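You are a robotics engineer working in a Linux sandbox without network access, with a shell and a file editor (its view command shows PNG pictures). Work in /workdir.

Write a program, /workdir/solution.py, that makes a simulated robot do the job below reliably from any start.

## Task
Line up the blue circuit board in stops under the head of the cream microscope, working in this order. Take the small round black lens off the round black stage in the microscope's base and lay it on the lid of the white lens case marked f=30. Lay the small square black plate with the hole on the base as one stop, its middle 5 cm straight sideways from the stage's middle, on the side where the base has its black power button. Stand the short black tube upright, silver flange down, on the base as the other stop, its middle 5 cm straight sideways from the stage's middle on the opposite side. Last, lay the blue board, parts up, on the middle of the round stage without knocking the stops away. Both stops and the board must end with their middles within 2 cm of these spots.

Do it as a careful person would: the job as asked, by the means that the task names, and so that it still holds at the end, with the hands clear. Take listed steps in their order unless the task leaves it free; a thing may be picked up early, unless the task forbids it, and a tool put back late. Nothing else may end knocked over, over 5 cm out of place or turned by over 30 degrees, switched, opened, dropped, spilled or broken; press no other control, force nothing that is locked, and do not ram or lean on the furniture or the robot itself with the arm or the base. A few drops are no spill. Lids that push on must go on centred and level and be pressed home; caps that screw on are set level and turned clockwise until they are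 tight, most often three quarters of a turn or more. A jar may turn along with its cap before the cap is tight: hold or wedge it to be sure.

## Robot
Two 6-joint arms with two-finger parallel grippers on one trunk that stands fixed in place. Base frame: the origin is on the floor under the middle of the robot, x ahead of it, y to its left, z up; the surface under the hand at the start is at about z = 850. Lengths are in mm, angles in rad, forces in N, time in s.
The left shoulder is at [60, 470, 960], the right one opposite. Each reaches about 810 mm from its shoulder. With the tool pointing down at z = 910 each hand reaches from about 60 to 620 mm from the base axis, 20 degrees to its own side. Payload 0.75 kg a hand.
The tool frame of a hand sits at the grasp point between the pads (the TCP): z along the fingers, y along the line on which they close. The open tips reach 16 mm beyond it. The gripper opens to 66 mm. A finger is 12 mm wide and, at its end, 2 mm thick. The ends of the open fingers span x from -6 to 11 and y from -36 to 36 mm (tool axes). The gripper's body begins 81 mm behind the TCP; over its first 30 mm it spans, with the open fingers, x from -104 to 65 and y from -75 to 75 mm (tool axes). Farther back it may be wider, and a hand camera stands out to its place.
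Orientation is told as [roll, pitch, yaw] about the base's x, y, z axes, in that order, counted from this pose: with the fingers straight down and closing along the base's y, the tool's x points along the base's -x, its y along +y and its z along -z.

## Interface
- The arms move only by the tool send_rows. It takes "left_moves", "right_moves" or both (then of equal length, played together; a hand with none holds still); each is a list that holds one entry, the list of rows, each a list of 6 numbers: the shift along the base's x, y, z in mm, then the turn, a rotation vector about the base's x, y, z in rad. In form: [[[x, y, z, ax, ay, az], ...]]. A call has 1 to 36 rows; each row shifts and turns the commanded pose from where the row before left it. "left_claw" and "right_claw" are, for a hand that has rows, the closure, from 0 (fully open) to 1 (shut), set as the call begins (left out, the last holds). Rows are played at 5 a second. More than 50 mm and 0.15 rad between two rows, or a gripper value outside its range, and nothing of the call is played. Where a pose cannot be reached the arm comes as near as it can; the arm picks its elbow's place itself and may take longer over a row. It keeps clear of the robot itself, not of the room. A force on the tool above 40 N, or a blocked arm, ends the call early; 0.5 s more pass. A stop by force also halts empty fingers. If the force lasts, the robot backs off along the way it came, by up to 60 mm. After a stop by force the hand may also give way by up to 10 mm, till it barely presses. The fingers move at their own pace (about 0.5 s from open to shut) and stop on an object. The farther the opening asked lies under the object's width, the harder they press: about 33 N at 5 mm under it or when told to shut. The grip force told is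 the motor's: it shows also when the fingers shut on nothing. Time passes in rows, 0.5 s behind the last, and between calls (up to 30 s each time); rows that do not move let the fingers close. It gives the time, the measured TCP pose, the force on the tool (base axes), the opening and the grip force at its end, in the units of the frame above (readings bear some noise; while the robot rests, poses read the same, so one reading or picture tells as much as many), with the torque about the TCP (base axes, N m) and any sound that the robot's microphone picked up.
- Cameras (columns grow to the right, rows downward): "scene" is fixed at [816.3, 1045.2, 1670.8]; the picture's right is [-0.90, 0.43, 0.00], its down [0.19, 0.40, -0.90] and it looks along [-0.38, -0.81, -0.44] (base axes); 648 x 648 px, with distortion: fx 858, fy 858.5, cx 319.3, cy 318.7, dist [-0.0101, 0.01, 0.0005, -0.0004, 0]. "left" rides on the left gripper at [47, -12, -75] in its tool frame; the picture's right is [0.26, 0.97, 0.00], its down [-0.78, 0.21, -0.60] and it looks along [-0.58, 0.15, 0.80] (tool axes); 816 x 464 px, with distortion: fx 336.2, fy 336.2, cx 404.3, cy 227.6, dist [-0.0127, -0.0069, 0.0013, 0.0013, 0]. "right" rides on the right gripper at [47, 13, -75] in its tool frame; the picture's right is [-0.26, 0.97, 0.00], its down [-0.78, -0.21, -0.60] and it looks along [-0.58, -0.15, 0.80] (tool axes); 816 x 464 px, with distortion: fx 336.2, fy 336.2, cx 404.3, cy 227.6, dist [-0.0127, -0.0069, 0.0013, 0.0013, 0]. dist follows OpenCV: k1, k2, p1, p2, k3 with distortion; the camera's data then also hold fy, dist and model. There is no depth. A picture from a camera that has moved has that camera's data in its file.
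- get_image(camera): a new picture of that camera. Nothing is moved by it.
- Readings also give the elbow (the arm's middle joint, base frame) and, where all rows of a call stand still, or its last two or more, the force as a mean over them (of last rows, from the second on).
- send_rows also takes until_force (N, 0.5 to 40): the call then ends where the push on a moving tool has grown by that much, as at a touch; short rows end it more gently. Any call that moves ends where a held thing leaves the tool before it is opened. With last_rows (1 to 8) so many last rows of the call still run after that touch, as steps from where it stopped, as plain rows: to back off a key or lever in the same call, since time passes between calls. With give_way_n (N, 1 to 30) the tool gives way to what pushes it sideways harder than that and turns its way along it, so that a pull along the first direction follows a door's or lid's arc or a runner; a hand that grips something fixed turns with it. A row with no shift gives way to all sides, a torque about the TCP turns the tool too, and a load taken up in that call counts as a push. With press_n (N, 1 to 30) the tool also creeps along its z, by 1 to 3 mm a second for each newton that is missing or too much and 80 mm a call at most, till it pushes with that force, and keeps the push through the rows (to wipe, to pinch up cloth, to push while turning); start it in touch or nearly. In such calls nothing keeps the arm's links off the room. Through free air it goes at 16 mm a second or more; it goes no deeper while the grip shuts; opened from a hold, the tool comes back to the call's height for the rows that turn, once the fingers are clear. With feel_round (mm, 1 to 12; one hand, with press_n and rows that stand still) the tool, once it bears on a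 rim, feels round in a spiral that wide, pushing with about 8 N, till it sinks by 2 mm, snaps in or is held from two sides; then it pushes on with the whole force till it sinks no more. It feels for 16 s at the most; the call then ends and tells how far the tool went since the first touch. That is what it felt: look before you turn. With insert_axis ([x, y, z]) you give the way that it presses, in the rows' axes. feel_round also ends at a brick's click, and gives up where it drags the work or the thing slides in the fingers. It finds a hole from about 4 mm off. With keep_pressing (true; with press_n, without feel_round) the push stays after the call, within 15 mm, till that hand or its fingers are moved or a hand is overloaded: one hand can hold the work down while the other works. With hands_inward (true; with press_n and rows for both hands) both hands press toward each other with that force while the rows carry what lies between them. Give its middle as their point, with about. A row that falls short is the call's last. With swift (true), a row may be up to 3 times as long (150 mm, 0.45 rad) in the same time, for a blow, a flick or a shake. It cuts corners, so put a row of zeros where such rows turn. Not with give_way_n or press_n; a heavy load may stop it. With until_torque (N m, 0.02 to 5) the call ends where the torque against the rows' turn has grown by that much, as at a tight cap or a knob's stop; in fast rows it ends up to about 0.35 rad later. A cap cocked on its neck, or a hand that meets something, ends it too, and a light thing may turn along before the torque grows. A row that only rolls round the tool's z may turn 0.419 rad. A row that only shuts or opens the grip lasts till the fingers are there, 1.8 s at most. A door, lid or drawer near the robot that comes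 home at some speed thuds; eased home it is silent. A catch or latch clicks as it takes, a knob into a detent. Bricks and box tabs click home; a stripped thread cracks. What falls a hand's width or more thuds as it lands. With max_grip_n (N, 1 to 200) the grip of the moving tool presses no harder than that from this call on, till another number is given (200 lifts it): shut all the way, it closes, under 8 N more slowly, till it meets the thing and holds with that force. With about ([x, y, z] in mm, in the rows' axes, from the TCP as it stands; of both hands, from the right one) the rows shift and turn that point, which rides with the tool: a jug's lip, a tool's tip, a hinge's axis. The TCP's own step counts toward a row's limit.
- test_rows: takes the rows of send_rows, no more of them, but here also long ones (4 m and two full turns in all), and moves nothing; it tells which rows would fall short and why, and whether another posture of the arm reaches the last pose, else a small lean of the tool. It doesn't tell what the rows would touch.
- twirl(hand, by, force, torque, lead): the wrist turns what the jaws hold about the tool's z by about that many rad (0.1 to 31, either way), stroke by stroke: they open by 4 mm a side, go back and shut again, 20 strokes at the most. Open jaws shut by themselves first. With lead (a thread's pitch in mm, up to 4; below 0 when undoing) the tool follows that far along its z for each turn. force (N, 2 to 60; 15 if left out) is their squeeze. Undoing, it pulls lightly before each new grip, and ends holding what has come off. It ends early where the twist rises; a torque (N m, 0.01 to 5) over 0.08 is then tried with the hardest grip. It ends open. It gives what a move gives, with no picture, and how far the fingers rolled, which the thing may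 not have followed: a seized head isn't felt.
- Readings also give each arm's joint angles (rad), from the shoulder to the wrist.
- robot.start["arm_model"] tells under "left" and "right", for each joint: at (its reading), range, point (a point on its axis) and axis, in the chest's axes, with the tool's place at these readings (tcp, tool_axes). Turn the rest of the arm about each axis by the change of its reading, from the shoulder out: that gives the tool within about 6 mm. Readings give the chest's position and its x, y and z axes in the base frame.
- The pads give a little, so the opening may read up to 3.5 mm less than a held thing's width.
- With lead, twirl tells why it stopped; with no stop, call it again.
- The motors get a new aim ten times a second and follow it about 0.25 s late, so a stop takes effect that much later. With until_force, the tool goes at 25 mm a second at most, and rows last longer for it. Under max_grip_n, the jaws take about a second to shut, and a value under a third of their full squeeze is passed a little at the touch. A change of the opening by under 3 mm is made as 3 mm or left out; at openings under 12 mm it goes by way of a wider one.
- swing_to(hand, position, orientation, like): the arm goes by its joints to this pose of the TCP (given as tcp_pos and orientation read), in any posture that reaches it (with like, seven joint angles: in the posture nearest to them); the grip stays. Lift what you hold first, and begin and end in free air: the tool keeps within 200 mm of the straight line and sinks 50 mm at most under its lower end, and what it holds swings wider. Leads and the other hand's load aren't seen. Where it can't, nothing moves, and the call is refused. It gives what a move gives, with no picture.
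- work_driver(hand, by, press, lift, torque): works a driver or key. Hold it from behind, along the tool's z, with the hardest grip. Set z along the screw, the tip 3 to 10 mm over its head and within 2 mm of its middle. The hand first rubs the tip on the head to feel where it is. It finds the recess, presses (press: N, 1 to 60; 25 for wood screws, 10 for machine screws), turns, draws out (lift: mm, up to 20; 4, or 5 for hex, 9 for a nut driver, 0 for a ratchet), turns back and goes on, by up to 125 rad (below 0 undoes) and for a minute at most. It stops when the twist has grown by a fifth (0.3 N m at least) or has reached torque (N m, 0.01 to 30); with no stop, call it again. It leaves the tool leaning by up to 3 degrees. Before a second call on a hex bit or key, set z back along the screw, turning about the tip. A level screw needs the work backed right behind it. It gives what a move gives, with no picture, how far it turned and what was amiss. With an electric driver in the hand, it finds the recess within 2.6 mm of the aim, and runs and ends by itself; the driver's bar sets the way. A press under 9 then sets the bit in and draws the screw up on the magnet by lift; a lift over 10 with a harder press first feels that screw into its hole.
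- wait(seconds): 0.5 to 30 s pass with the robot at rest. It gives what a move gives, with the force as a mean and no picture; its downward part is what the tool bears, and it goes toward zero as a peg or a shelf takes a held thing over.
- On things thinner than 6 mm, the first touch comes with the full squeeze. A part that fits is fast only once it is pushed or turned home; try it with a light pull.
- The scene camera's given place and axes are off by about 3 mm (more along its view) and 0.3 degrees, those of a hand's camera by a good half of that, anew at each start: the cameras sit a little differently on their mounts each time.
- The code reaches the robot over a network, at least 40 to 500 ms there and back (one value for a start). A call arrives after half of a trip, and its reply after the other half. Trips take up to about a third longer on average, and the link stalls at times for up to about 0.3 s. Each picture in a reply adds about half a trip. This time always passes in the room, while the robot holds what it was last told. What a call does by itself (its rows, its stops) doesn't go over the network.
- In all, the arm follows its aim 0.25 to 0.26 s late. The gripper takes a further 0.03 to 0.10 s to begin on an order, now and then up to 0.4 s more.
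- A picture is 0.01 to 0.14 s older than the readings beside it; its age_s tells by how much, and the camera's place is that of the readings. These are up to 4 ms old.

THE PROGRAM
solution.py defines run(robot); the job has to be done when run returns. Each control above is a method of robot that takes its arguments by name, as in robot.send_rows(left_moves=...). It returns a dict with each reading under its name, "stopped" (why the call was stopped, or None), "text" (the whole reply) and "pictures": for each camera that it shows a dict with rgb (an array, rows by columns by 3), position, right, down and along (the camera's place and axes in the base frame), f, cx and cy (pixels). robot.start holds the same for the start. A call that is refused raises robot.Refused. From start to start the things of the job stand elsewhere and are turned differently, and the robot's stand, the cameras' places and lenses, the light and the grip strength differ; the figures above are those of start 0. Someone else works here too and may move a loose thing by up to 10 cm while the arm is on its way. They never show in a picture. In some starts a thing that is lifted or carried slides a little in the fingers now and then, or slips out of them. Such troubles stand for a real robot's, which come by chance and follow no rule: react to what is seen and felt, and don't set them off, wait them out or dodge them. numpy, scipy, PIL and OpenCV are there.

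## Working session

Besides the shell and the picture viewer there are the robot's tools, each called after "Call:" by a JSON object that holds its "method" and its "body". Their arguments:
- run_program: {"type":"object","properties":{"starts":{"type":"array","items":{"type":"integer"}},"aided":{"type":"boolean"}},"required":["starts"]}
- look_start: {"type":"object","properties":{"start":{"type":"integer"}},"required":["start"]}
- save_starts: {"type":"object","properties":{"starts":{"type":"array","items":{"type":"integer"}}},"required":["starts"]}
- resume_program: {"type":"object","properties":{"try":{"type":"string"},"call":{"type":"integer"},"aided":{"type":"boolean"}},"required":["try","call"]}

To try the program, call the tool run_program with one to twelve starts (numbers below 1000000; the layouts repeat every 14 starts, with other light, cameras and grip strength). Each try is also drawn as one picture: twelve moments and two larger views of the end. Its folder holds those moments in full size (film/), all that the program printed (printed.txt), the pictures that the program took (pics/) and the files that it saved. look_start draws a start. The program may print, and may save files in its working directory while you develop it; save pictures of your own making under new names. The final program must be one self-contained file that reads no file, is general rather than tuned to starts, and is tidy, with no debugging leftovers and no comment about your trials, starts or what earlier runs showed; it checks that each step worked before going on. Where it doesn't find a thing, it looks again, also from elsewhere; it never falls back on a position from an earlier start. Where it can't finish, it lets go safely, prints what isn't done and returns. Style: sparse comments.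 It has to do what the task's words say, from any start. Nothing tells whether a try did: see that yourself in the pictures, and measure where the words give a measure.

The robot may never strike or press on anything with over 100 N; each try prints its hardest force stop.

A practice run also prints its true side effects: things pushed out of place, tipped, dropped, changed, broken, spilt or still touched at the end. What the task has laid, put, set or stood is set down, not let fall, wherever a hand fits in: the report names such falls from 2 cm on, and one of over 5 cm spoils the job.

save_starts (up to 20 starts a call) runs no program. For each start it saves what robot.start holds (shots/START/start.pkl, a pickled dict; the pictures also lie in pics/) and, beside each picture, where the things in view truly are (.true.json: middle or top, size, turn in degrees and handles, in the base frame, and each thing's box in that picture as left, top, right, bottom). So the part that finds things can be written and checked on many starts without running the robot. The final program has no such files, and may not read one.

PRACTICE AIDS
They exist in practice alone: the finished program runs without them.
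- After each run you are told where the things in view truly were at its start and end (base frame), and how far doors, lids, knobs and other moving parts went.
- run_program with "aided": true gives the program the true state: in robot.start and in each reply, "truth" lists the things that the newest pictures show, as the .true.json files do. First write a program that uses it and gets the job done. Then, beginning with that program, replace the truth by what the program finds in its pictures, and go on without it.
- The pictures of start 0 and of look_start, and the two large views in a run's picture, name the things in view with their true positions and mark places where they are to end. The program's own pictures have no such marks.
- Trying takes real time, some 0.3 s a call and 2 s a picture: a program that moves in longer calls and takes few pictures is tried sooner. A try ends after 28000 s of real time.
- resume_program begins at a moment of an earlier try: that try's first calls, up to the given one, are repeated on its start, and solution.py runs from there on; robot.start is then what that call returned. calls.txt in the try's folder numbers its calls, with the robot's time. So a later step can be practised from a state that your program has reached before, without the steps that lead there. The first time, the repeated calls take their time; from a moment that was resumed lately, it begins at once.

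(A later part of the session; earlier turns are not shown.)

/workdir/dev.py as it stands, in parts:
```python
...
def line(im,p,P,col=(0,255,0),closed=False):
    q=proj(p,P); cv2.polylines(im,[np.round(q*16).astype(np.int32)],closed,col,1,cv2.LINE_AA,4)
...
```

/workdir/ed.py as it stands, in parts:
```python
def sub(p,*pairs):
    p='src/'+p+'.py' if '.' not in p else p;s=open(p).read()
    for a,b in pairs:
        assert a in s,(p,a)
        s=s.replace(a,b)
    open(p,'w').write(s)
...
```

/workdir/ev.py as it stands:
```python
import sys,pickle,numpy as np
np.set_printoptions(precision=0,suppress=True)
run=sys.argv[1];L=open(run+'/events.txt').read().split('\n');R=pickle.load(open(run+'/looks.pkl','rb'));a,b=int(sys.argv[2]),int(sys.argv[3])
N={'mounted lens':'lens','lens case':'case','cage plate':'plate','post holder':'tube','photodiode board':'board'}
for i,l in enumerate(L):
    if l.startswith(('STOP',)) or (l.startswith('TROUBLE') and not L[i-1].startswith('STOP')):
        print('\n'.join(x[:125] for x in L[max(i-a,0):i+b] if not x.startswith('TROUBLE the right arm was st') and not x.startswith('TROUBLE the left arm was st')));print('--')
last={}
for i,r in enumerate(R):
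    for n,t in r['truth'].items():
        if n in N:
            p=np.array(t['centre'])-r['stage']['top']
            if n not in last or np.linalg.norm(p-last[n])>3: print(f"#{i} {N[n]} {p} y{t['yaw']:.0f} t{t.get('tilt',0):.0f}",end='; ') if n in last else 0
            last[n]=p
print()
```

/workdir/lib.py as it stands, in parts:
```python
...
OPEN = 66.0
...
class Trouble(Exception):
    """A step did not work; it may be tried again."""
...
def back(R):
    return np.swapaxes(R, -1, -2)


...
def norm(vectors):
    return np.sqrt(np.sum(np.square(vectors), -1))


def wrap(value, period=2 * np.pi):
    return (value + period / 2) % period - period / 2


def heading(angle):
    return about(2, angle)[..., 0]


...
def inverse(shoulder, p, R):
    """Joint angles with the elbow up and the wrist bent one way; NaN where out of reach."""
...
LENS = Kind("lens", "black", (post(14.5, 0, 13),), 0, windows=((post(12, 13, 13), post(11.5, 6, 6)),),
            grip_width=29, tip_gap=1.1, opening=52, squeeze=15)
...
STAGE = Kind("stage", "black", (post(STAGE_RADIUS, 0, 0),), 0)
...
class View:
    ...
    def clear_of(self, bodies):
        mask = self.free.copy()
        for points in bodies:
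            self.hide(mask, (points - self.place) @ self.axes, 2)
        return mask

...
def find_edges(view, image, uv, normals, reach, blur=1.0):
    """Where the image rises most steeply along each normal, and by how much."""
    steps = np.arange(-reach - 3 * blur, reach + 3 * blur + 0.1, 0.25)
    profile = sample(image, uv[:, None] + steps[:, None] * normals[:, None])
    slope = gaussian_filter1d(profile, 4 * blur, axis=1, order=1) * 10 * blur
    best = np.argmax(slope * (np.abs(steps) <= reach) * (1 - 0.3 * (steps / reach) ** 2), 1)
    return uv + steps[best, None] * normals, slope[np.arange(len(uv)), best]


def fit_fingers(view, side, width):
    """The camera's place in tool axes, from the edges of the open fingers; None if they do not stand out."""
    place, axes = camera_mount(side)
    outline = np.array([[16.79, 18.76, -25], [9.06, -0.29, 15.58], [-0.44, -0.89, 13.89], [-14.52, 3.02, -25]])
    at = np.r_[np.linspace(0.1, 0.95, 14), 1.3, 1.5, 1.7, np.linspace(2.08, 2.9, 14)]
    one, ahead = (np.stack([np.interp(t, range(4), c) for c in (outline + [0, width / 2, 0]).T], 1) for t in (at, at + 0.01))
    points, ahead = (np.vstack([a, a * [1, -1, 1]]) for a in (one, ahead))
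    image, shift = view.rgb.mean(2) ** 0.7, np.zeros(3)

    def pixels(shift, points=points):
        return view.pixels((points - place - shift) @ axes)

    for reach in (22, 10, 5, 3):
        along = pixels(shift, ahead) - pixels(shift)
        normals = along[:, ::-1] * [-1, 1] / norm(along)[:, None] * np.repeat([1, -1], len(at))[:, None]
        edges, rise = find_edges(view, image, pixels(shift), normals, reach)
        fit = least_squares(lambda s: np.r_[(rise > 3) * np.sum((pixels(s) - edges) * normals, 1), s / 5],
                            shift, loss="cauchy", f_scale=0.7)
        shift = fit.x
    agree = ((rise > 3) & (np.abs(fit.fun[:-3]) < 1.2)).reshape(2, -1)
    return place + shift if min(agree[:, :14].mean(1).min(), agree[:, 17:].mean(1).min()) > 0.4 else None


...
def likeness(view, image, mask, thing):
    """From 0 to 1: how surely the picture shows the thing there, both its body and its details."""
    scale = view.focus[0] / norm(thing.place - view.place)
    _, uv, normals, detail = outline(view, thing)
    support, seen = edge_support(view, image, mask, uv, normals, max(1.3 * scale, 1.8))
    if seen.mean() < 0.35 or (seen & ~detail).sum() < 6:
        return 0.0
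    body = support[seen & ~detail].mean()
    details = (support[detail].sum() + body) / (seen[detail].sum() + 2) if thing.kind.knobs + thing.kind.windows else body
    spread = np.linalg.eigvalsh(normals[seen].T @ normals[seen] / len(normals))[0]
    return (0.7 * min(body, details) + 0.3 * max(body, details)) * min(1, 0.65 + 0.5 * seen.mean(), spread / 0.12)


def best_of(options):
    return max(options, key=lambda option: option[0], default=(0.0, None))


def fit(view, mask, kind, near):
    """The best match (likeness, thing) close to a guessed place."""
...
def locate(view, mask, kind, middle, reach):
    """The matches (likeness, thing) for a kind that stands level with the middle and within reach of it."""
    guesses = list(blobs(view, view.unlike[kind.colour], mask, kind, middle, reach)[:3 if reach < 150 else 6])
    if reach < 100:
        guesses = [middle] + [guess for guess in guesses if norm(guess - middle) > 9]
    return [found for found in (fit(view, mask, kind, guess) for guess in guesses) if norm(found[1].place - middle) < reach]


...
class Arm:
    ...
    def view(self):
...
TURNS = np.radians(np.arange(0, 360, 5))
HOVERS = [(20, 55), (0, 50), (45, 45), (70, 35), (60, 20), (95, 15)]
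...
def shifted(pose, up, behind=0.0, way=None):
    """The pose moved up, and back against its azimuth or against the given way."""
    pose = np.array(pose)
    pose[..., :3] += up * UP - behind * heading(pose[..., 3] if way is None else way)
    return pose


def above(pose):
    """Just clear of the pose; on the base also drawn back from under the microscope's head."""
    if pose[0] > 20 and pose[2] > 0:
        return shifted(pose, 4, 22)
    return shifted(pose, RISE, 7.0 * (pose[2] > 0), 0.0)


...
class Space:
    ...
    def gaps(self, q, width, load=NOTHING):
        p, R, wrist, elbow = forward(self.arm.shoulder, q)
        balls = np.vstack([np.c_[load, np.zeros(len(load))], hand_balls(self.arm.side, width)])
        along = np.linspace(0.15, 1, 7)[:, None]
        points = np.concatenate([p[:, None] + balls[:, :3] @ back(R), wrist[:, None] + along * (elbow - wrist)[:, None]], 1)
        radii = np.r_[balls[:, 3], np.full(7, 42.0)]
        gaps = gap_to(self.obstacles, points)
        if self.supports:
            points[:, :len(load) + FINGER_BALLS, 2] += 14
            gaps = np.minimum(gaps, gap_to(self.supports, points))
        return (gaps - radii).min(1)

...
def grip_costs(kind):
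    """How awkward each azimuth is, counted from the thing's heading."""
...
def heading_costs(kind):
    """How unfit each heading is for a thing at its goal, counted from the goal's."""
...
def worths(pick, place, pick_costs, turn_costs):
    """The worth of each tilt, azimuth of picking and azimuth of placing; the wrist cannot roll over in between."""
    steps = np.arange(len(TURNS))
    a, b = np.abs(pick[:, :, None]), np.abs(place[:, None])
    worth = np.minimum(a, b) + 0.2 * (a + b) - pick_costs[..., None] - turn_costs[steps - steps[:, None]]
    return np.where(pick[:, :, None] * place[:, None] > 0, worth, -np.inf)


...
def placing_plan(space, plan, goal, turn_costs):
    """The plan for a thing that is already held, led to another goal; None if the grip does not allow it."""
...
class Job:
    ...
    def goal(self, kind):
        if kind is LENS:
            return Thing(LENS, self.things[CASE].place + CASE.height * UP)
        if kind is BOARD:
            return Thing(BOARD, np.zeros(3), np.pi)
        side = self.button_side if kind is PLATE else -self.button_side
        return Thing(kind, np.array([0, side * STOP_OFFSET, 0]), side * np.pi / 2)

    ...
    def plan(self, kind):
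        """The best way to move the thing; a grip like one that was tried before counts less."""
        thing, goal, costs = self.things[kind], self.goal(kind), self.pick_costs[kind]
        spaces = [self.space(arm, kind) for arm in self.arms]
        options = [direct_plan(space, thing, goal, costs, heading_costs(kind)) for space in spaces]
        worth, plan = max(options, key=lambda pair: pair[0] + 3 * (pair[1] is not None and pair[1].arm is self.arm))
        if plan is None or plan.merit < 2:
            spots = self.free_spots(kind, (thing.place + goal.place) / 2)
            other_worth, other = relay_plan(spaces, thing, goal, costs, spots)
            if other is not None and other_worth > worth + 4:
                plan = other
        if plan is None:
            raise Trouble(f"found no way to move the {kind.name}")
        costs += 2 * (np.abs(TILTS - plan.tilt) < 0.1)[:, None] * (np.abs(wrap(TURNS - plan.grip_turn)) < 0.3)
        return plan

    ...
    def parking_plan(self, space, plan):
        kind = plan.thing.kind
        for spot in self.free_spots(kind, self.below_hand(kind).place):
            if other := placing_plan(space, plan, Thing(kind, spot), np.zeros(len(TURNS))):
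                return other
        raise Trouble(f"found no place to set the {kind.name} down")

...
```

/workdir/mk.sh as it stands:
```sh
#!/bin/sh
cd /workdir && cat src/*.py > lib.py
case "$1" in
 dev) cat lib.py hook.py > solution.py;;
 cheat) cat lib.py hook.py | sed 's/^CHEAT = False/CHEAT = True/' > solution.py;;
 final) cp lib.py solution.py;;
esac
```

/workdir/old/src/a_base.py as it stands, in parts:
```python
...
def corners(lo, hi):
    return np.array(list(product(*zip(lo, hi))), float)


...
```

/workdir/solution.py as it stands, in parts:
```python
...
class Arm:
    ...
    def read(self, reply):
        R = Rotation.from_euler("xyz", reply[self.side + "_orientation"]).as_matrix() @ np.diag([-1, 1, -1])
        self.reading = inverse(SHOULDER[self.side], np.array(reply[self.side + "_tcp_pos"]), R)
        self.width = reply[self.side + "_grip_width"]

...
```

```bash
cd /workdir && for s in 116 117 112 118; do echo "== $s"; cat runs/015_start$s/printed.txt | head -20; python3 ev.py runs/015_start$s 8 3; done
```

```text
== 116
setup the left arm was stopped: stopped in row 3 (left hand): the force on the tool passed its limit at 40 N (the readings are from after the stop); the commanded pose is now the measured one
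lens at [0. 0. 0.]
The lens is on its case and the board lies between the stops.
calls 142 looks 40 t 358 cpu 25 miss 0 bad 0
  go 37 t109 pace 30 miss [ 1.  -1.3  1. ] [-0.2  0.  -0.2 -0.2 -0.2 -0.5] F [ 3.  2. -5.] bend 1.60 w 65.9
  go 38 t112 pace 30 miss [-1.8 -0.6 -0.2] [-0.3 -0.2  0.3  0.2 -0.1 -0.2] F [-16.   5.  -5.] bend 1.26 w 65.9
 look 16 call 39 l cam [-145.  196.  209.] grid  w 65.9 | case1.3 | unsure  btn0.0
nosave Can't get local object 'work.<locals>.<lambda>'
PLAN lens left m1.6 tilt 46 az 30>-10 [ 0.4 -0.6  0. ] > [ 53. -66.   0.]
  go 41 t129 pace 30 miss [-0.1 -1.3 -0.4] [-0.1  0.4 -0.8 -0.1  0.3  0.2] F [-19.  28.  -5.] bend 0.43 w 65.9
 look 17 call 42 l cam [-70. -29. 146.] grid stage w 65.9 | lens0.7 oard0.7 | unsure  btn0.0
  grip 43 52 -> 52.1 0.1
STOP 44 stopped in row 3 (left hand): the force on the tool passed its limit at 40 N (the readings are from after the stop); 
  go 45 t139 pace 30 miss [ 1.5 -0.6 -9. ] [ 0.4 -0.5  2.1 -0.5 -1.9  1. ] F [10. -2. 12.] bend 1.60 w 52.1
--
#21 lens [-86. 309.  26.] y-176 t1; #22 lens [-70. 233. -27.] y-175 t1; #23 lens [-70. 234. -34.] y-175 t0; #26 plate [-72.  51.  26.] y179 t1; #27 plate [-8. 53. 17.] y-180 t1; #28 plate [-2. 52.  4.] y180 t0; #31 tube [-75. -52.  43.] y-180 t0; #32 tube [-13. -53.  33.] y-179 t0; #33 tube [ -6. -49.  19.] y-179 t0; #36 board [-71.   0.  18.] y-178 t14; #37 board [-8.  2. 13.] y-176 t6; #38 board [0. 3. 8.] y-174 t0; 
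== 117
lens at [65. 23.  0.]
Trying again: no free way for the right arm
Trying again: the lens is not where it was
Trying again: the plate is not where it was
The lens is on its case and the board lies between the stops.
calls 165 looks 41 t 402 cpu 30 miss 0 bad 0
  grip 41 66.0 -> 65.8 0.1
 look 10 call 42 r cam [-50.  77. 112.] grid  w 65.8 |  | unsure lens btn1.9
  go 43 t109 pace 30 miss [-0.6  0.9  0.1] [ 0.3  0.1 -0.1  0.   0.4  0. ] F [ 9.  1. 11.] bend 1.60 w 65.8
  go 44 t115 pace 30 miss [-0.2 -0.6 -3.7] [-0.1  0.1  0.4  0.2 -0.1 -0.1] F [-1. -2.  5.] bend 1.63 w 65.8
 look 11 call 45 r cam [-134. -104.  279.] grid stage w 65.8 |  | unsure lens? btn1.9
  go 46 t119 pace 30 miss [-0.1 -0.8 -0.8] [-0.1  0.3 -0.5 -0.1  0.6 -0.2] F [-27.   1. -11.] bend 0.72 w 65.8
 look 12 call 47 r cam [  22. -150.  262.] grid stage w 65.8 | lens1.3 | unsure  btn1.9
PLAN lens right m2.6 tilt 46 az 60>70 [64.6 24.2  0. ] > [-169.1  212.6  -41. ]
TROUBLE no free way for the right arm
PLAN lens right m0.1 tilt 43 az -25>-15 [64.6 24.2  0. ] > [-169.1  212.6  -41. ]
  go 49 t140 pace 30 miss [-0.6  1.5 -2.9] [ 0.1  0.2  0.1 -0.  -0.3  0.8] F [-17. -15.  -2.] bend 0.98 w 65.8
--
PLAN lens right m2.6 tilt 46 az 60>70 [64.6 24.2  0. ] > [-169.1  212.6  -41. ]
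TROUBLE no free way for the right arm
PLAN lens right m0.1 tilt 43 az -25>-15 [64.6 24.2  0. ] > [-169.1  212.6  -41. ]
  go 49 t140 pace 30 miss [-0.6  1.5 -2.9] [ 0.1  0.2  0.1 -0.  -0.3  0.8] F [-17. -15.  -2.] bend 0.98 w 65.8
 look 13 call 50 r cam [-53.  67. 114.] grid stage w 65.8 |  | unsure lens btn1.9
  grip 51 52 -> 51.8 0.0
  go 52 t145 pace 10 miss [-0.9 -2.2  0.3] [-0.1 -0.6  1.2 -0.5 -0.6  0.3] F [-20. -14.  -1.] bend 0.76 w 51.8
 look 14 call 53 r cam [ 12.  34. 105.]  stage w 51.8 | lens0.6 | unsure  btn1.9
TROUBLE the lens is not where it was
  grip 54 52 -> 51.8 0.1
  go 55 t151 pace 10 miss [-0.5  0.2 -0.6] [ 0.   0.2 -0.3  0.4  0.4  0. ] F [18. 17. -3.] bend 1.04 w 51.8
--
  grip 83 66.0 -> 65.5 0.1
 look 20 call 84 r cam [-176.  158.  114.] grid  w 65.5 | late0.8 case0.6 lens0.9 | unsure  btn1.9
PLAN plate right m9.8 tilt 43 az 4>0 [-158.5   81.7  -62. ] > [ 0. 52.  0.]
  go 86 t229 pace 30 miss [-1.7  0.6 -0.1] [ 0.1 -0.1 -0.1  0.7  0.1 -0.1] F [2. 3. 7.] bend 1.80 w 65.5
 look 21 call 87 r cam [-207.   67.   93.] grid  w 65.5 | late0.8 lens1.4 | unsure  btn1.9
  grip 88 60 -> 59.5 0.0
  go 89 t234 pace 10 miss [-1.3 -1.3 -1.7] [ 0.1  0.1  0.2 -0.1  0.3  0.2] F [-10. -10.   2.] bend 1.78 w 59.5
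 look 22 call 90 r cam [-187.   67.   47.] grid  w 59.5 |  | unsure late? btn1.9
TROUBLE the plate is not where it was
  grip 91 60 -> 59.5 0.1
  go 92 t239 pace 10 miss [ 0.4  0.1 -2. ] [-0.1  0.3 -0.1  0.4 -0.1 -0.2] F [ 4.  5. -8.] bend 1.78 w 59.5
--
#9 lens [46. 32. 11.] y-153 t0; #10 lens [65. 23.  6.] y-153 t0; #18 lens [-199.  137.   25.] y-143 t0; #19 lens [-169.  211.  -26.] y-141 t1; #20 lens [-170.  213.  -34.] y-141 t0; #22 plate [-240.  132.  -58.] y-95 t0; #26 plate [-71.  51.  26.] y-90 t0; #27 plate [-7. 53. 15.] y-90 t1; #28 plate [-2. 50.  4.] y-90 t0; #31 tube [-67. -53.  40.] y2 t1; #32 tube [ -4. -52.  26.] y7 t2; #33 tube [  1. -53.  19.] y7 t0; #36 board [-72.  -4.  27.] y172 t10; #37 board [-9. -3. 17.] y172 t9; #38 board [-2. -5.  8.] y172 t0; 
== 112
lens at [39. 32.  0.]
The lens is on its case and the board lies between the stops.
calls 112 looks 29 t 278 cpu 17 miss 0 bad 0
#5 lens [39. 32.  6.] y-180 t0; #9 lens [-113.  230.   32.] y-160 t1; #10 lens [-43. 194. -24.] y-160 t1; #11 lens [-41. 194. -34.] y-160 t0; #14 plate [-68.  56.  27.] y0 t0; #15 plate [-6. 53. 17.] y0 t0; #16 plate [-1. 51.  4.] y0 t0; #19 tube [-64. -55.  40.] y-24 t0; #20 tube [ -3. -53.  29.] y-24 t0; #21 tube [  4. -53.  19.] y-23 t0; #24 board [-70.  -1.  31.] y-180 t0; #25 board [-7.  1. 18.] y-180 t0; #26 board [-2.  0.  8.] y-180 t0; 
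== 118
lens at [ 53. -12.   0.]
The lens is on its case and the board lies between the stops.
calls 124 looks 30 t 307 cpu 15 miss 0 bad 0
#6 lens [ 33. -23.  11.] y180 t0; #7 lens [ 53. -12.   6.] y179 t0; #11 lens [-243.   83.   24.] y179 t0; #12 lens [-170.  115.  -26.] y179 t0; #13 lens [-170.  116.  -34.] y179 t0; #16 plate [-71.  53.  25.] y165 t1; #17 plate [-9. 51. 16.] y164 t1; #18 plate [-3. 53.  4.] y166 t0; #21 tube [-65. -51.  41.] y1 t0; #22 tube [ -3. -52.  29.] y1 t0; #23 tube [  5. -52.  19.] y1 t0; #26 board [-69. -12.  31.] y-180 t0; #27 board [-7.  0. 19.] y180 t0; #28 board [0. 0. 8.] y-180 t0; 
```

```bash
cd /workdir && ./mk.sh final && python3 - <<'E'
import ast,re,collections
s=open('solution.py').read()
t=ast.parse(s)
words=collections.Counter(re.findall(r'[A-Za-z_]\w*',s))
for n in ast.walk(t):
    names=[]
    if isinstance(n,(ast.FunctionDef,ast.ClassDef)): names=[n.name]
    elif isinstance(n,ast.Name) and isinstance(n.ctx,ast.Store): names=[n.id]
    elif isinstance(n,ast.Attribute) and isinstance(n.ctx,ast.Store): names=[n.attr]
    for x in names:
        if words[x]==1: print('once',x,n.lineno)
# unused locals
for f in ast.walk(t):
    if isinstance(f,ast.FunctionDef):
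        st={n.id for n in ast.walk(f) if isinstance(n,ast.Name) and isinstance(n.ctx,ast.Store)}|{a.arg for a in f.args.args}
        ld={n.id for n in ast.walk(f) if isinstance(n,ast.Name) and isinstance(n.ctx,ast.Load)}
        u=st-ld-{'_','self'}
        if u: print('unused',f.name,u)
L=s.split('\n')
print(len(L),collections.Counter(len(l)//5*5 for l in L if len(l)>115))
E
python3 -m pyflakes solution.py 2>&1 | head -3; python3 -m pycodestyle --version 2>&1 | head -1; cat ed.py; cat fake.py
```

```text
unused find_edges {'view'}
1612 Counter({115: 16, 120: 12, 125: 4, 135: 1})
python3.13: No module named pyflakes
python3.13: No module named pycodestyle
def sub(p,*pairs):
    p='src/'+p+'.py' if '.' not in p else p;s=open(p).read()
    for a,b in pairs:
        assert a in s,(p,a)
        s=s.replace(a,b)
    open(p,'w').write(s)
def between(p,a,b,new):
    p='src/'+p+'.py' if '.' not in p else p;s=open(p).read();i=s.index(a);j=s.index(b,i) if b else len(s);open(p,'w').write(s[:i]+new+s[j:])
"""kinematic stand-in: flow, planner and recovery without perception"""
import sys,time,io,contextlib,traceback
import lib
from lib import *
from dev import load
from t3 import truth
np.set_printoptions(precision=1,suppress=True,linewidth=200)
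class Refused(Exception):pass
class Fake:
    Refused=Refused
    def __init__(s,n,seed,pm,ps,pf):
        d,T=load(n);s.start=d;s.S=np.array(T['microscope stage']['top']);s.T=truth(T,s.S);s.rng=np.random.default_rng(seed);s.ev=[];s.n=0;s.t=0
        s.pose={c:(np.array(d[c+'_tcp_pos']),Rotation.from_euler('xyz',d[c+'_orientation']).as_matrix()@np.diag([-1,1,-1])) for c in SIDE}
        s.w={c:66. for c in SIDE};s.held=None;s.ps,s.pf=ps,pf;s.worst=(99,'');s.order=[]
        s.tomove={k for k in s.T if s.rng.random()<pm}
    def free(s,k,p0,r):
        for _ in range(300):
            p=p0+s.rng.uniform(.3,1)*r*heading(s.rng.uniform(0,7));p[2]=0
            g=BASE.gap(p-5*UP);size=max(norm(Thing(k,np.zeros(3)).points()[:,:2]))
            if -size*.8<BASE.gap(p*[1,1,0]+[0,0,-40])<size+2 :continue
            p[2]=0 if g<0 else TABLE
            if r>60 and abs(p[2]-p0[2])>1:continue
            if p[0]<-285 or p[0]>70 or gap_to(GEAR+[t for kk,t in s.T.items() if kk is not k],p+5*UP)<size+3:continue
            return Thing(k,p,s.T[k].yaw+s.rng.normal(0,.3))
    def reply(s,stop=None):
        o={'stopped':stop,'pictures':s.start['pictures']}
        for c,(p,R) in s.pose.items():
            o[c+'_tcp_pos']=p;o[c+'_orientation']=Rotation.from_matrix(R@np.diag([-1,1,-1])).as_euler('xyz');o[c+'_grip_width']=s.w[c]
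        return o
    def get_image(s,camera):return s.reply()
    def send_rows(s,**k):
        s.n+=1;c='left' if 'left_moves' in k else 'right';rows=np.array(k[c+'_moves'][0]);s.t+=len(rows)*.2+.8
        assert np.isfinite(rows).all() and len(rows)<=36 and norm(rows[:,:3]).max()<=50 and norm(rows[:,3:]).max()<=.15
        p,R=s.pose[c]
        if c+'_claw' in k:
            w=66*(1-k[c+'_claw'])
            if s.held and w>s.w[c]:
                kk=s.held[0];t=s.T[kk];s.held=None;s.order.append(kk.name[-4:]+c[0]);lv=min((TABLE,0,TABLE+21),key=lambda z:abs(z-t.place[2]))
                if abs(lv-t.place[2])>5:s.ev.append(f'FALL {kk.name} {t.place}')
                s.T[kk]=replace(t,place=np.r_[t.place[:2],lv])
            elif w==0 and not s.held:
                for kk,t in s.T.items():
                    if kk.grip_width and norm((t.world([kk.grip_x,0,0])-(p-s.S+R@PAD))[:2])<6:s.held=kk,(t.place-p+s.S)@R,t.yaw-np.arctan2(R[0,1],-R[1,1])
            s.w[c]=s.held[0].grip_width-1 if s.held else w
        stop_at=s.rng.integers(len(rows)) if s.rng.random()<s.pf else -1
        for i,r in enumerate(rows):
            p,R=p+r[:3],rotation(r[3:])@R;s.pose[c]=p,R;q=inverse(SHOULDER[c],p,R)
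            if not(np.all(q>LOWEST) and np.all(q<HIGHEST)):s.ev.append(f'LIMIT {s.n} {q}')
            b=hand_balls(c,s.w[c]);P=p-s.S+b[:,:3]@R.T
            for nm,ob in [('works',UPPER_WORKS+GEAR)]+[(kk.name,[t]) for kk,t in s.T.items() if not(s.held and s.held[0] is kk) and not(s.w[c]<kk.opening+1 and kk.grip_width and norm(t.place-p+s.S)<60) and not(kk is CASE and norm(t.place-p+s.S)<60)]:
                s.worst=min(s.worst,((gap_to(ob,P)-b[:,3]).min(),f'{nm}@{s.n}'))
            if s.held:
                kk,off,dy=s.held;s.T[kk]=Thing(kk,p-s.S+R@off,np.arctan2(R[0,1],-R[1,1])+dy)
                if norm(r[:3])>5 and s.rng.random()<s.ps and (t:=s.free(kk,s.T[kk].place,40)):
                    s.T[kk]=t;s.held=None;s.w[c]=0;s.ev.append(f'slip {kk.name} {t.place}');return s.reply('left the tool')
            for kk in list(s.tomove):
                if 120<norm(s.T[kk].place-p+s.S)<170 and s.job.target is kk or (kk is CASE and s.held and norm(s.T[kk].place-p+s.S)<200):
                    s.tomove.discard(kk)
                    if t:=s.free(kk,s.T[kk].place,100):s.T[kk]=t;s.ev.append(f'moved {kk.name} {t.place} {np.degrees(wrap(t.yaw)):.0f}')
            if i==stop_at:s.ev.append(f'stop{s.n}');return s.reply('force')
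        return s.reply()
def flook(job,doubted=()):
    a=job.arm;R=job.robot;R.t+=1;R.looks+=1;v=a.optics;v.place,v.axes=a.calibration.camera(a.reading);job.unsure.update(doubted)
    a.calibration.records+=[(0,0,0)]
    for k,t in R.T.items():
        if R.held and R.held[0] is k:continue
        vis=lambda t:v.shows(outline(v,t)[1],v.clear_of([u.points for u in UPPER_WORKS]+[BASE.points]*int(t.place[2]<-1))).mean()
        if vis(t)>.55 and norm(t.place-v.place)<450:
            o=job.things.get(k);job.note(t if o is None else replace(t,yaw=o.yaw+wrap(t.yaw-o.yaw,k.period or 1e-6)))
        elif k in job.things and vis(job.things[k])>.85 and norm(job.things[k].place-t.place)>15:job.lose(k)
    return v
Job.look=flook
Job.find_stage=lambda j:np.r_[j.robot.S[:2],0]
Slack.expect=lambda s,q,w:np.zeros(6)
_p=Job.plan
def plan(j,k):
    j.robot.job=j;j.target=k;p=_p(j,k);j.robot.merits.append(round(p.merit));return p
Job.plan=plan;Job.target=None
def one(n,seed,pm=0,ps=0,pf=0):
    R=Fake(n,seed,pm,ps,pf);R.looks=0;R.merits=[];R.job=Job;out=io.StringIO();t0=time.time()
    with contextlib.redirect_stdout(out):
        try:run(R)
        except Exception:print(' '.join(traceback.format_exc().split())[-260:])
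    T=R.T;ok=norm(T[LENS].place-T[CASE].place-21*UP)<11 and norm(T[PLATE].place-[0,50,0])<10 and norm(T[TUBE].place+[0,50,0])<10 and norm(T[BOARD].place)<12
    return ok,R,out.getvalue(),time.time()-t0
if __name__=='__main__':
    a,b=map(int,sys.argv[1:3]);pr=[float(x) for x in sys.argv[3:6]];quiet=len(sys.argv)>6;good=0
    for seed in range(a,b):
        ok,R,out,dt=one(seed%14,seed,*pr);good+=ok
        odd=R.worst[0]<1 or any(e[:4] in('FALL','LIMI') for e in R.ev)
        if not(quiet and ok and not odd):
            L=[l for l in out.split('\n') if l and 'lens is on' not in l and 'was stopped' not in l and 'Not done' not in l]
            print(seed,seed%14,'ok' if ok else 'FAIL',f't{R.t:.0f} looks{R.looks} cpu{dt:.0f} gap{R.worst[0]:.1f} {R.worst[1]}',R.merits[:9],' '.join(R.order),R.ev[:5],list(dict.fromkeys(L))[:8])
    print(good,'of',b-a)
```

```bash
cd /workdir && awk 'length>120{print FILENAME":"FNR": "$0}' src/*.py; for f in src/*.py; do echo "$f $(head -c 40 $f | head -3 | tr '\n' '|') ... $(tail -c 30 $f | tr '\n' '|')"; done; grep -n "find_edges" src/*.py *.py | grep -v "^lib\|^solution"
```

```text
src/e_fit.py:15:     one, ahead = (np.stack([np.interp(t, range(4), c) for c in (outline + [0, width / 2, 0]).T], 1) for t in (at, at + 0.01))
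src/e_fit.py:41:     rim = np.min([np.roll(core, (7 * heading(a)[:2]).round().astype(int), (0, 1)) for a in np.arange(10) * np.pi / 5], 0)
src/f_find.py:101:     details = (support[detail].sum() + body) / (seen[detail].sum() + 2) if thing.kind.knobs + thing.kind.windows else body
src/f_find.py:125:     return [found for found in (fit(view, mask, kind, guess) for guess in guesses) if norm(found[1].place - middle) < reach]
src/h_arm.py:9:         self.doubt = np.diag(np.square(np.r_[np.radians([0, 0.05, 0.1, 1.5, 1.5, 0, 0.04, 0.12, 0.15, 0.06, 0.08, 0.06]),
src/h_arm.py:30:         self.doubt = self.doubt * np.outer(kept, kept) + np.diag((1 - kept ** 2) * np.r_[np.zeros(18), self.WANDER ** 2])
src/h_arm.py:155:             sure, stage = best_of(locate(view, view.clear_of(in_the_way), STAGE, np.zeros(3), 30 if self.anchored else 70))
src/i_plan.py:66:         points = np.concatenate([p[:, None] + balls[:, :3] @ back(R), wrist[:, None] + along * (elbow - wrist)[:, None]], 1)
src/i_plan.py:104:             options.append((merit, hover, merit - 0.3 * n + 0.1 * min(self.gaps(path[:1], OPEN)[0], 25) if merit > 0 else -9))
src/i_plan.py:150:         lines = [np.vstack([np.linspace(p, above(pose)[:3], 3), np.linspace(above(pose), shifted(pose, up, behind), 10)[:, :3]])
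src/i_plan.py:174:         nodes += list(start * share + goal * (1 - share) + rng.normal([0, -0.35, 0, 0, 0, 0], [0.3, 0.3, 0.3, 0.4, 0.4, 0.2], (24, 6)))
src/i_plan.py:285:     worth = worths(pick, place, pick_costs, turn_costs) - 0.3 * np.abs(wrap(goal.yaw + TURNS - thing.yaw - TURNS[:, None]))
src/i_plan.py:306:     worth = np.where(place != 0, np.abs(place) - np.interp(turns, TURNS, np.minimum(turn_costs, 99), period=2 * np.pi), -99)
src/i_plan.py:324:             onward = np.maximum(onward, [worths(np.roll(pick, -k, 1), place, grip_costs(kind), heading_costs(kind)).max()
src/j_job.py:139:                 chance = (0.02 * anywhere + np.exp(-np.square(far / 90))) * unseen if kind in self.lost else 0.5 ** (far / 8)
src/j_job.py:344:                     plan = placing_plan(space, plan, self.goal(LENS), heading_costs(LENS)) or self.parking_plan(space, plan)
src/a_base.py """Lines up the circuit board between tw ... s) for solid in solids], 0)|||
src/b_kin.py # -------------------------------------- ... len(finger_points(OPEN)[0])|||
src/c_room.py # -------------------------------------- ... s - self.place) @ self.axes)||
src/d_view.py # -------------------------------------- ... ip(*peaks(score, 21, 0.2))]|||
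src/e_fit.py def find_edges(view, image, uv, normals, ... * (2 * max(rms, 0.4)) ** 2)|||
src/f_find.py def hull_of(view, points):|    """The co ... kept), (sure - 0.05, fresh)])|
src/g_cal.py # -------------------------------------- ... rors = x[:-2] * self.SPREAD|||
src/h_arm.py class Slack:|    """Learns how far each  ... f.calibration.records) >= 2|||
src/i_plan.py # -------------------------------------- ...       break|    return best|||
src/j_job.py ||# ------------------------------------ ... ard lies between the stops.")|
src/e_fit.py:1:def find_edges(view, image, uv, normals, reach, blur=1.0):
src/e_fit.py:25:        edges, rise = find_edges(view, image, pixels(shift), normals, reach)
src/f_find.py:80:        edges, rise = find_edges(view, image, uv, normals, max(reach * scale, 1.5))
```

```bash
cd /workdir && cp -r src old/src_v3 && python3 - <<'E'
from ed import *
import glob
sub('e_fit',
('def find_edges(view, image, uv, normals, reach, blur=1.0):','def find_edges(image, uv, normals, reach):'),
('steps = np.arange(-reach - 3 * blur, reach + 3 * blur + 0.1, 0.25)','steps = np.arange(-reach - 3, reach + 3.1, 0.25)'),
('gaussian_filter1d(profile, 4 * blur, axis=1, order=1) * 10 * blur','10 * gaussian_filter1d(profile, 4, axis=1, order=1)'),
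('find_edges(view, image, pixels','find_edges(image, pixels'),
('''    outline = np.array([[16.79, 18.76, -25], [9.06, -0.29, 15.58], [-0.44, -0.89, 13.89], [-14.52, 3.02, -25]])
''','''    corners = np.array([[16.79, 18.76, -25], [9.06, -0.29, 15.58], [-0.44, -0.89, 13.89], [-14.52, 3.02, -25]])
    corners[:, 1] += width / 2
'''),
('for c in (outline + [0, width / 2, 0]).T], 1)','for c in corners.T], 1)'),
('''    rim = np.min([np.roll(core, (7 * heading(a)[:2]).round().astype(int), (0, 1)) for a in np.arange(10) * np.pi / 5], 0)
''','''    ring = (7 * heading(np.arange(10) * np.pi / 5)[:, :2]).round().astype(int)
    rim = np.min([np.roll(core, step, (0, 1)) for step in ring], 0)
'''))
sub('f_find',
('find_edges(view, image, uv','find_edges(image, uv'),
('''    body = support[seen & ~detail].mean()
    details = (support[detail].sum() + body) / (seen[detail].sum() + 2) if thing.kind.knobs + thing.kind.windows else body
''','''    body = details = support[seen & ~detail].mean()
    if thing.kind.knobs or thing.kind.windows:
        details = (support[detail].sum() + body) / (seen[detail].sum() + 2)
'''),
('''    return [found for found in (fit(view, mask, kind, guess) for guess in guesses) if norm(found[1].place - middle) < reach]
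''','''    matches = [fit(view, mask, kind, guess) for guess in guesses]
    return [(sure, thing) for sure, thing in matches if norm(thing.place - middle) < reach]
'''))
sub('h_arm',
('''        self.doubt = np.diag(np.square(np.r_[np.radians([0, 0.05, 0.1, 1.5, 1.5, 0, 0.04, 0.12, 0.15, 0.06, 0.08, 0.06]),
                                             np.zeros(6), self.WANDER]))
''','''        spread = np.radians([0, 0.05, 0.1, 1.5, 1.5, 0, 0.04, 0.12, 0.15, 0.06, 0.08, 0.06])
        self.doubt = np.diag(np.square(np.r_[spread, np.zeros(6), self.WANDER]))
'''),
('''        self.doubt = self.doubt * np.outer(kept, kept) + np.diag((1 - kept ** 2) * np.r_[np.zeros(18), self.WANDER ** 2])
''','''        self.doubt = self.doubt * np.outer(kept, kept)
        self.doubt[18:, 18:] += np.diag((1 - kept[18:] ** 2) * self.WANDER ** 2)
'''),
('''            sure, stage = best_of(locate(view, view.clear_of(in_the_way), STAGE, np.zeros(3), 30 if self.anchored else 70))
''','''            reach = 30 if self.anchored else 70
            sure, stage = best_of(locate(view, view.clear_of(in_the_way), STAGE, np.zeros(3), reach))
'''))
sub('i_plan',
('''        along = np.linspace(0.15, 1, 7)[:, None]
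        points = np.concatenate([p[:, None] + balls[:, :3] @ back(R), wrist[:, None] + along * (elbow - wrist)[:, None]], 1)
''','''        forearm = wrist[:, None] + np.linspace(0.15, 1, 7)[:, None] * (elbow - wrist)[:, None]
        points = np.concatenate([p[:, None] + balls[:, :3] @ back(R), forearm], 1)
'''),
('''            options.append((merit, hover, merit - 0.3 * n + 0.1 * min(self.gaps(path[:1], OPEN)[0], 25) if merit > 0 else -9))
''','''            rank = merit - 0.3 * n + 0.1 * min(self.gaps(path[:1], OPEN)[0], 25) if merit > 0 else -9
            options.append((merit, hover, rank))
'''),
('''        lines = [np.vstack([np.linspace(p, above(pose)[:3], 3), np.linspace(above(pose), shifted(pose, up, behind), 10)[:, :3]])
                 for behind, up in HOVERS]
        paths = [inverse(self.arm.shoulder, line, R) for line in lines]
''','''        lines = [np.vstack([np.linspace(pose, above(pose), 3), np.linspace(above(pose), shifted(pose, up, behind), 10)])
                 for behind, up in HOVERS]
        paths = [inverse(self.arm.shoulder, line[:, :3], R) for line in lines]
'''),
('''        nodes += list(start * share + goal * (1 - share) + rng.normal([0, -0.35, 0, 0, 0, 0], [0.3, 0.3, 0.3, 0.4, 0.4, 0.2], (24, 6)))
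        nodes = np.array(nodes)
''','''        detours = rng.normal([0, -0.35, 0, 0, 0, 0], [0.3, 0.3, 0.3, 0.4, 0.4, 0.2], (24, 6))
        nodes = np.vstack([nodes, start * share + goal * (1 - share) + detours])
'''),
('''    worth = worths(pick, place, pick_costs, turn_costs) - 0.3 * np.abs(wrap(goal.yaw + TURNS - thing.yaw - TURNS[:, None]))
''','''    swing = np.abs(wrap(goal.yaw + TURNS - thing.yaw - TURNS[:, None]))
    worth = worths(pick, place, pick_costs, turn_costs) - 0.3 * swing
'''),
('''    worth = np.where(place != 0, np.abs(place) - np.interp(turns, TURNS, np.minimum(turn_costs, 99), period=2 * np.pi), -99)
''','''    costs = np.interp(turns, TURNS, np.minimum(turn_costs, 99), period=2 * np.pi)
    worth = np.where(place != 0, np.abs(place) - costs, -99)
'''),
('''            onward = np.maximum(onward, [worths(np.roll(pick, -k, 1), place, grip_costs(kind), heading_costs(kind)).max()
                                         for k in range(len(TURNS))])
''','''            turned = [np.roll(pick, -k, 1) for k in range(len(TURNS))]
            onward = np.maximum(onward, [worths(p, place, grip_costs(kind), heading_costs(kind)).max() for p in turned])
'''))
sub('j_job',
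('''                chance = (0.02 * anywhere + np.exp(-np.square(far / 90))) * unseen if kind in self.lost else 0.5 ** (far / 8)
''','''                around = (0.02 * anywhere + np.exp(-np.square(far / 90))) * unseen
                chance = around if kind in self.lost else 0.5 ** (far / 8)
'''),
('''                    plan = placing_plan(space, plan, self.goal(LENS), heading_costs(LENS)) or self.parking_plan(space, plan)
''','''                    plan = (placing_plan(space, plan, self.goal(LENS), heading_costs(LENS))
                            or self.parking_plan(space, plan))
'''),
('''        if plan is None:
            raise Trouble(f"found no way to move the {kind.name}")
''','''        if plan is None:
            self.unsure.add(kind)
            raise Trouble(f"found no way to move the {kind.name}")
'''))
fs=sorted(glob.glob('src/*.py'))
for f in fs:
    s=open(f).read().strip('\n')+'\n'+('\n\n' if f!=fs[-1] else '')
    open(f,'w').write(s)
E
./mk.sh dev; awk 'length>120{print FILENAME":"FNR": "$0}' src/*.py; export OMP_NUM_THREADS=1 OPENBLAS_NUM_THREADS=1; (timeout 560 python3 fake.py 0 20 0.15 0.01 0.01 q > v/f1.txt 2>&1 &) ; timeout 560 python3 fake.py 20 40 0.15 0.01 0.01 q; sleep 15; cat v/f1.txt
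```

```text
27 13 ok t385 looks38 cpu6 gap0.6 tube@63 [8, 6, 12, 7, 12, 6, 12, 9, 9] lensl latel tubel oardl ['slip lens [-129.7   94.3  -62. ]', 'moved plate [-202.9   86.6  -62. ] 129', 'slip tube [-150.9  -76.8  -62. ]', 'stop68', 'slip board [-57.8  -4.7   0. ]'] []
20 of 20
```

```bash
cd /workdir && sleep 20; cat v/f1.txt
```

```text
6 6 FAIL t279 looks38 cpu5 gap-3.9 works@47 [8, 8, 5] lensr ['stop8', 'slip lens [-188.4   70.2  -62. ]'] ['Did not find all that is needed to move the lens.']
10 10 FAIL t261 looks39 cpu35 gap10.6 works@25 [8, 6, 6] lensl latel ['moved tube [  34.  -135.6  -62. ] -64'] ['Trying again: found no way to move the tube']
18 of 20
```

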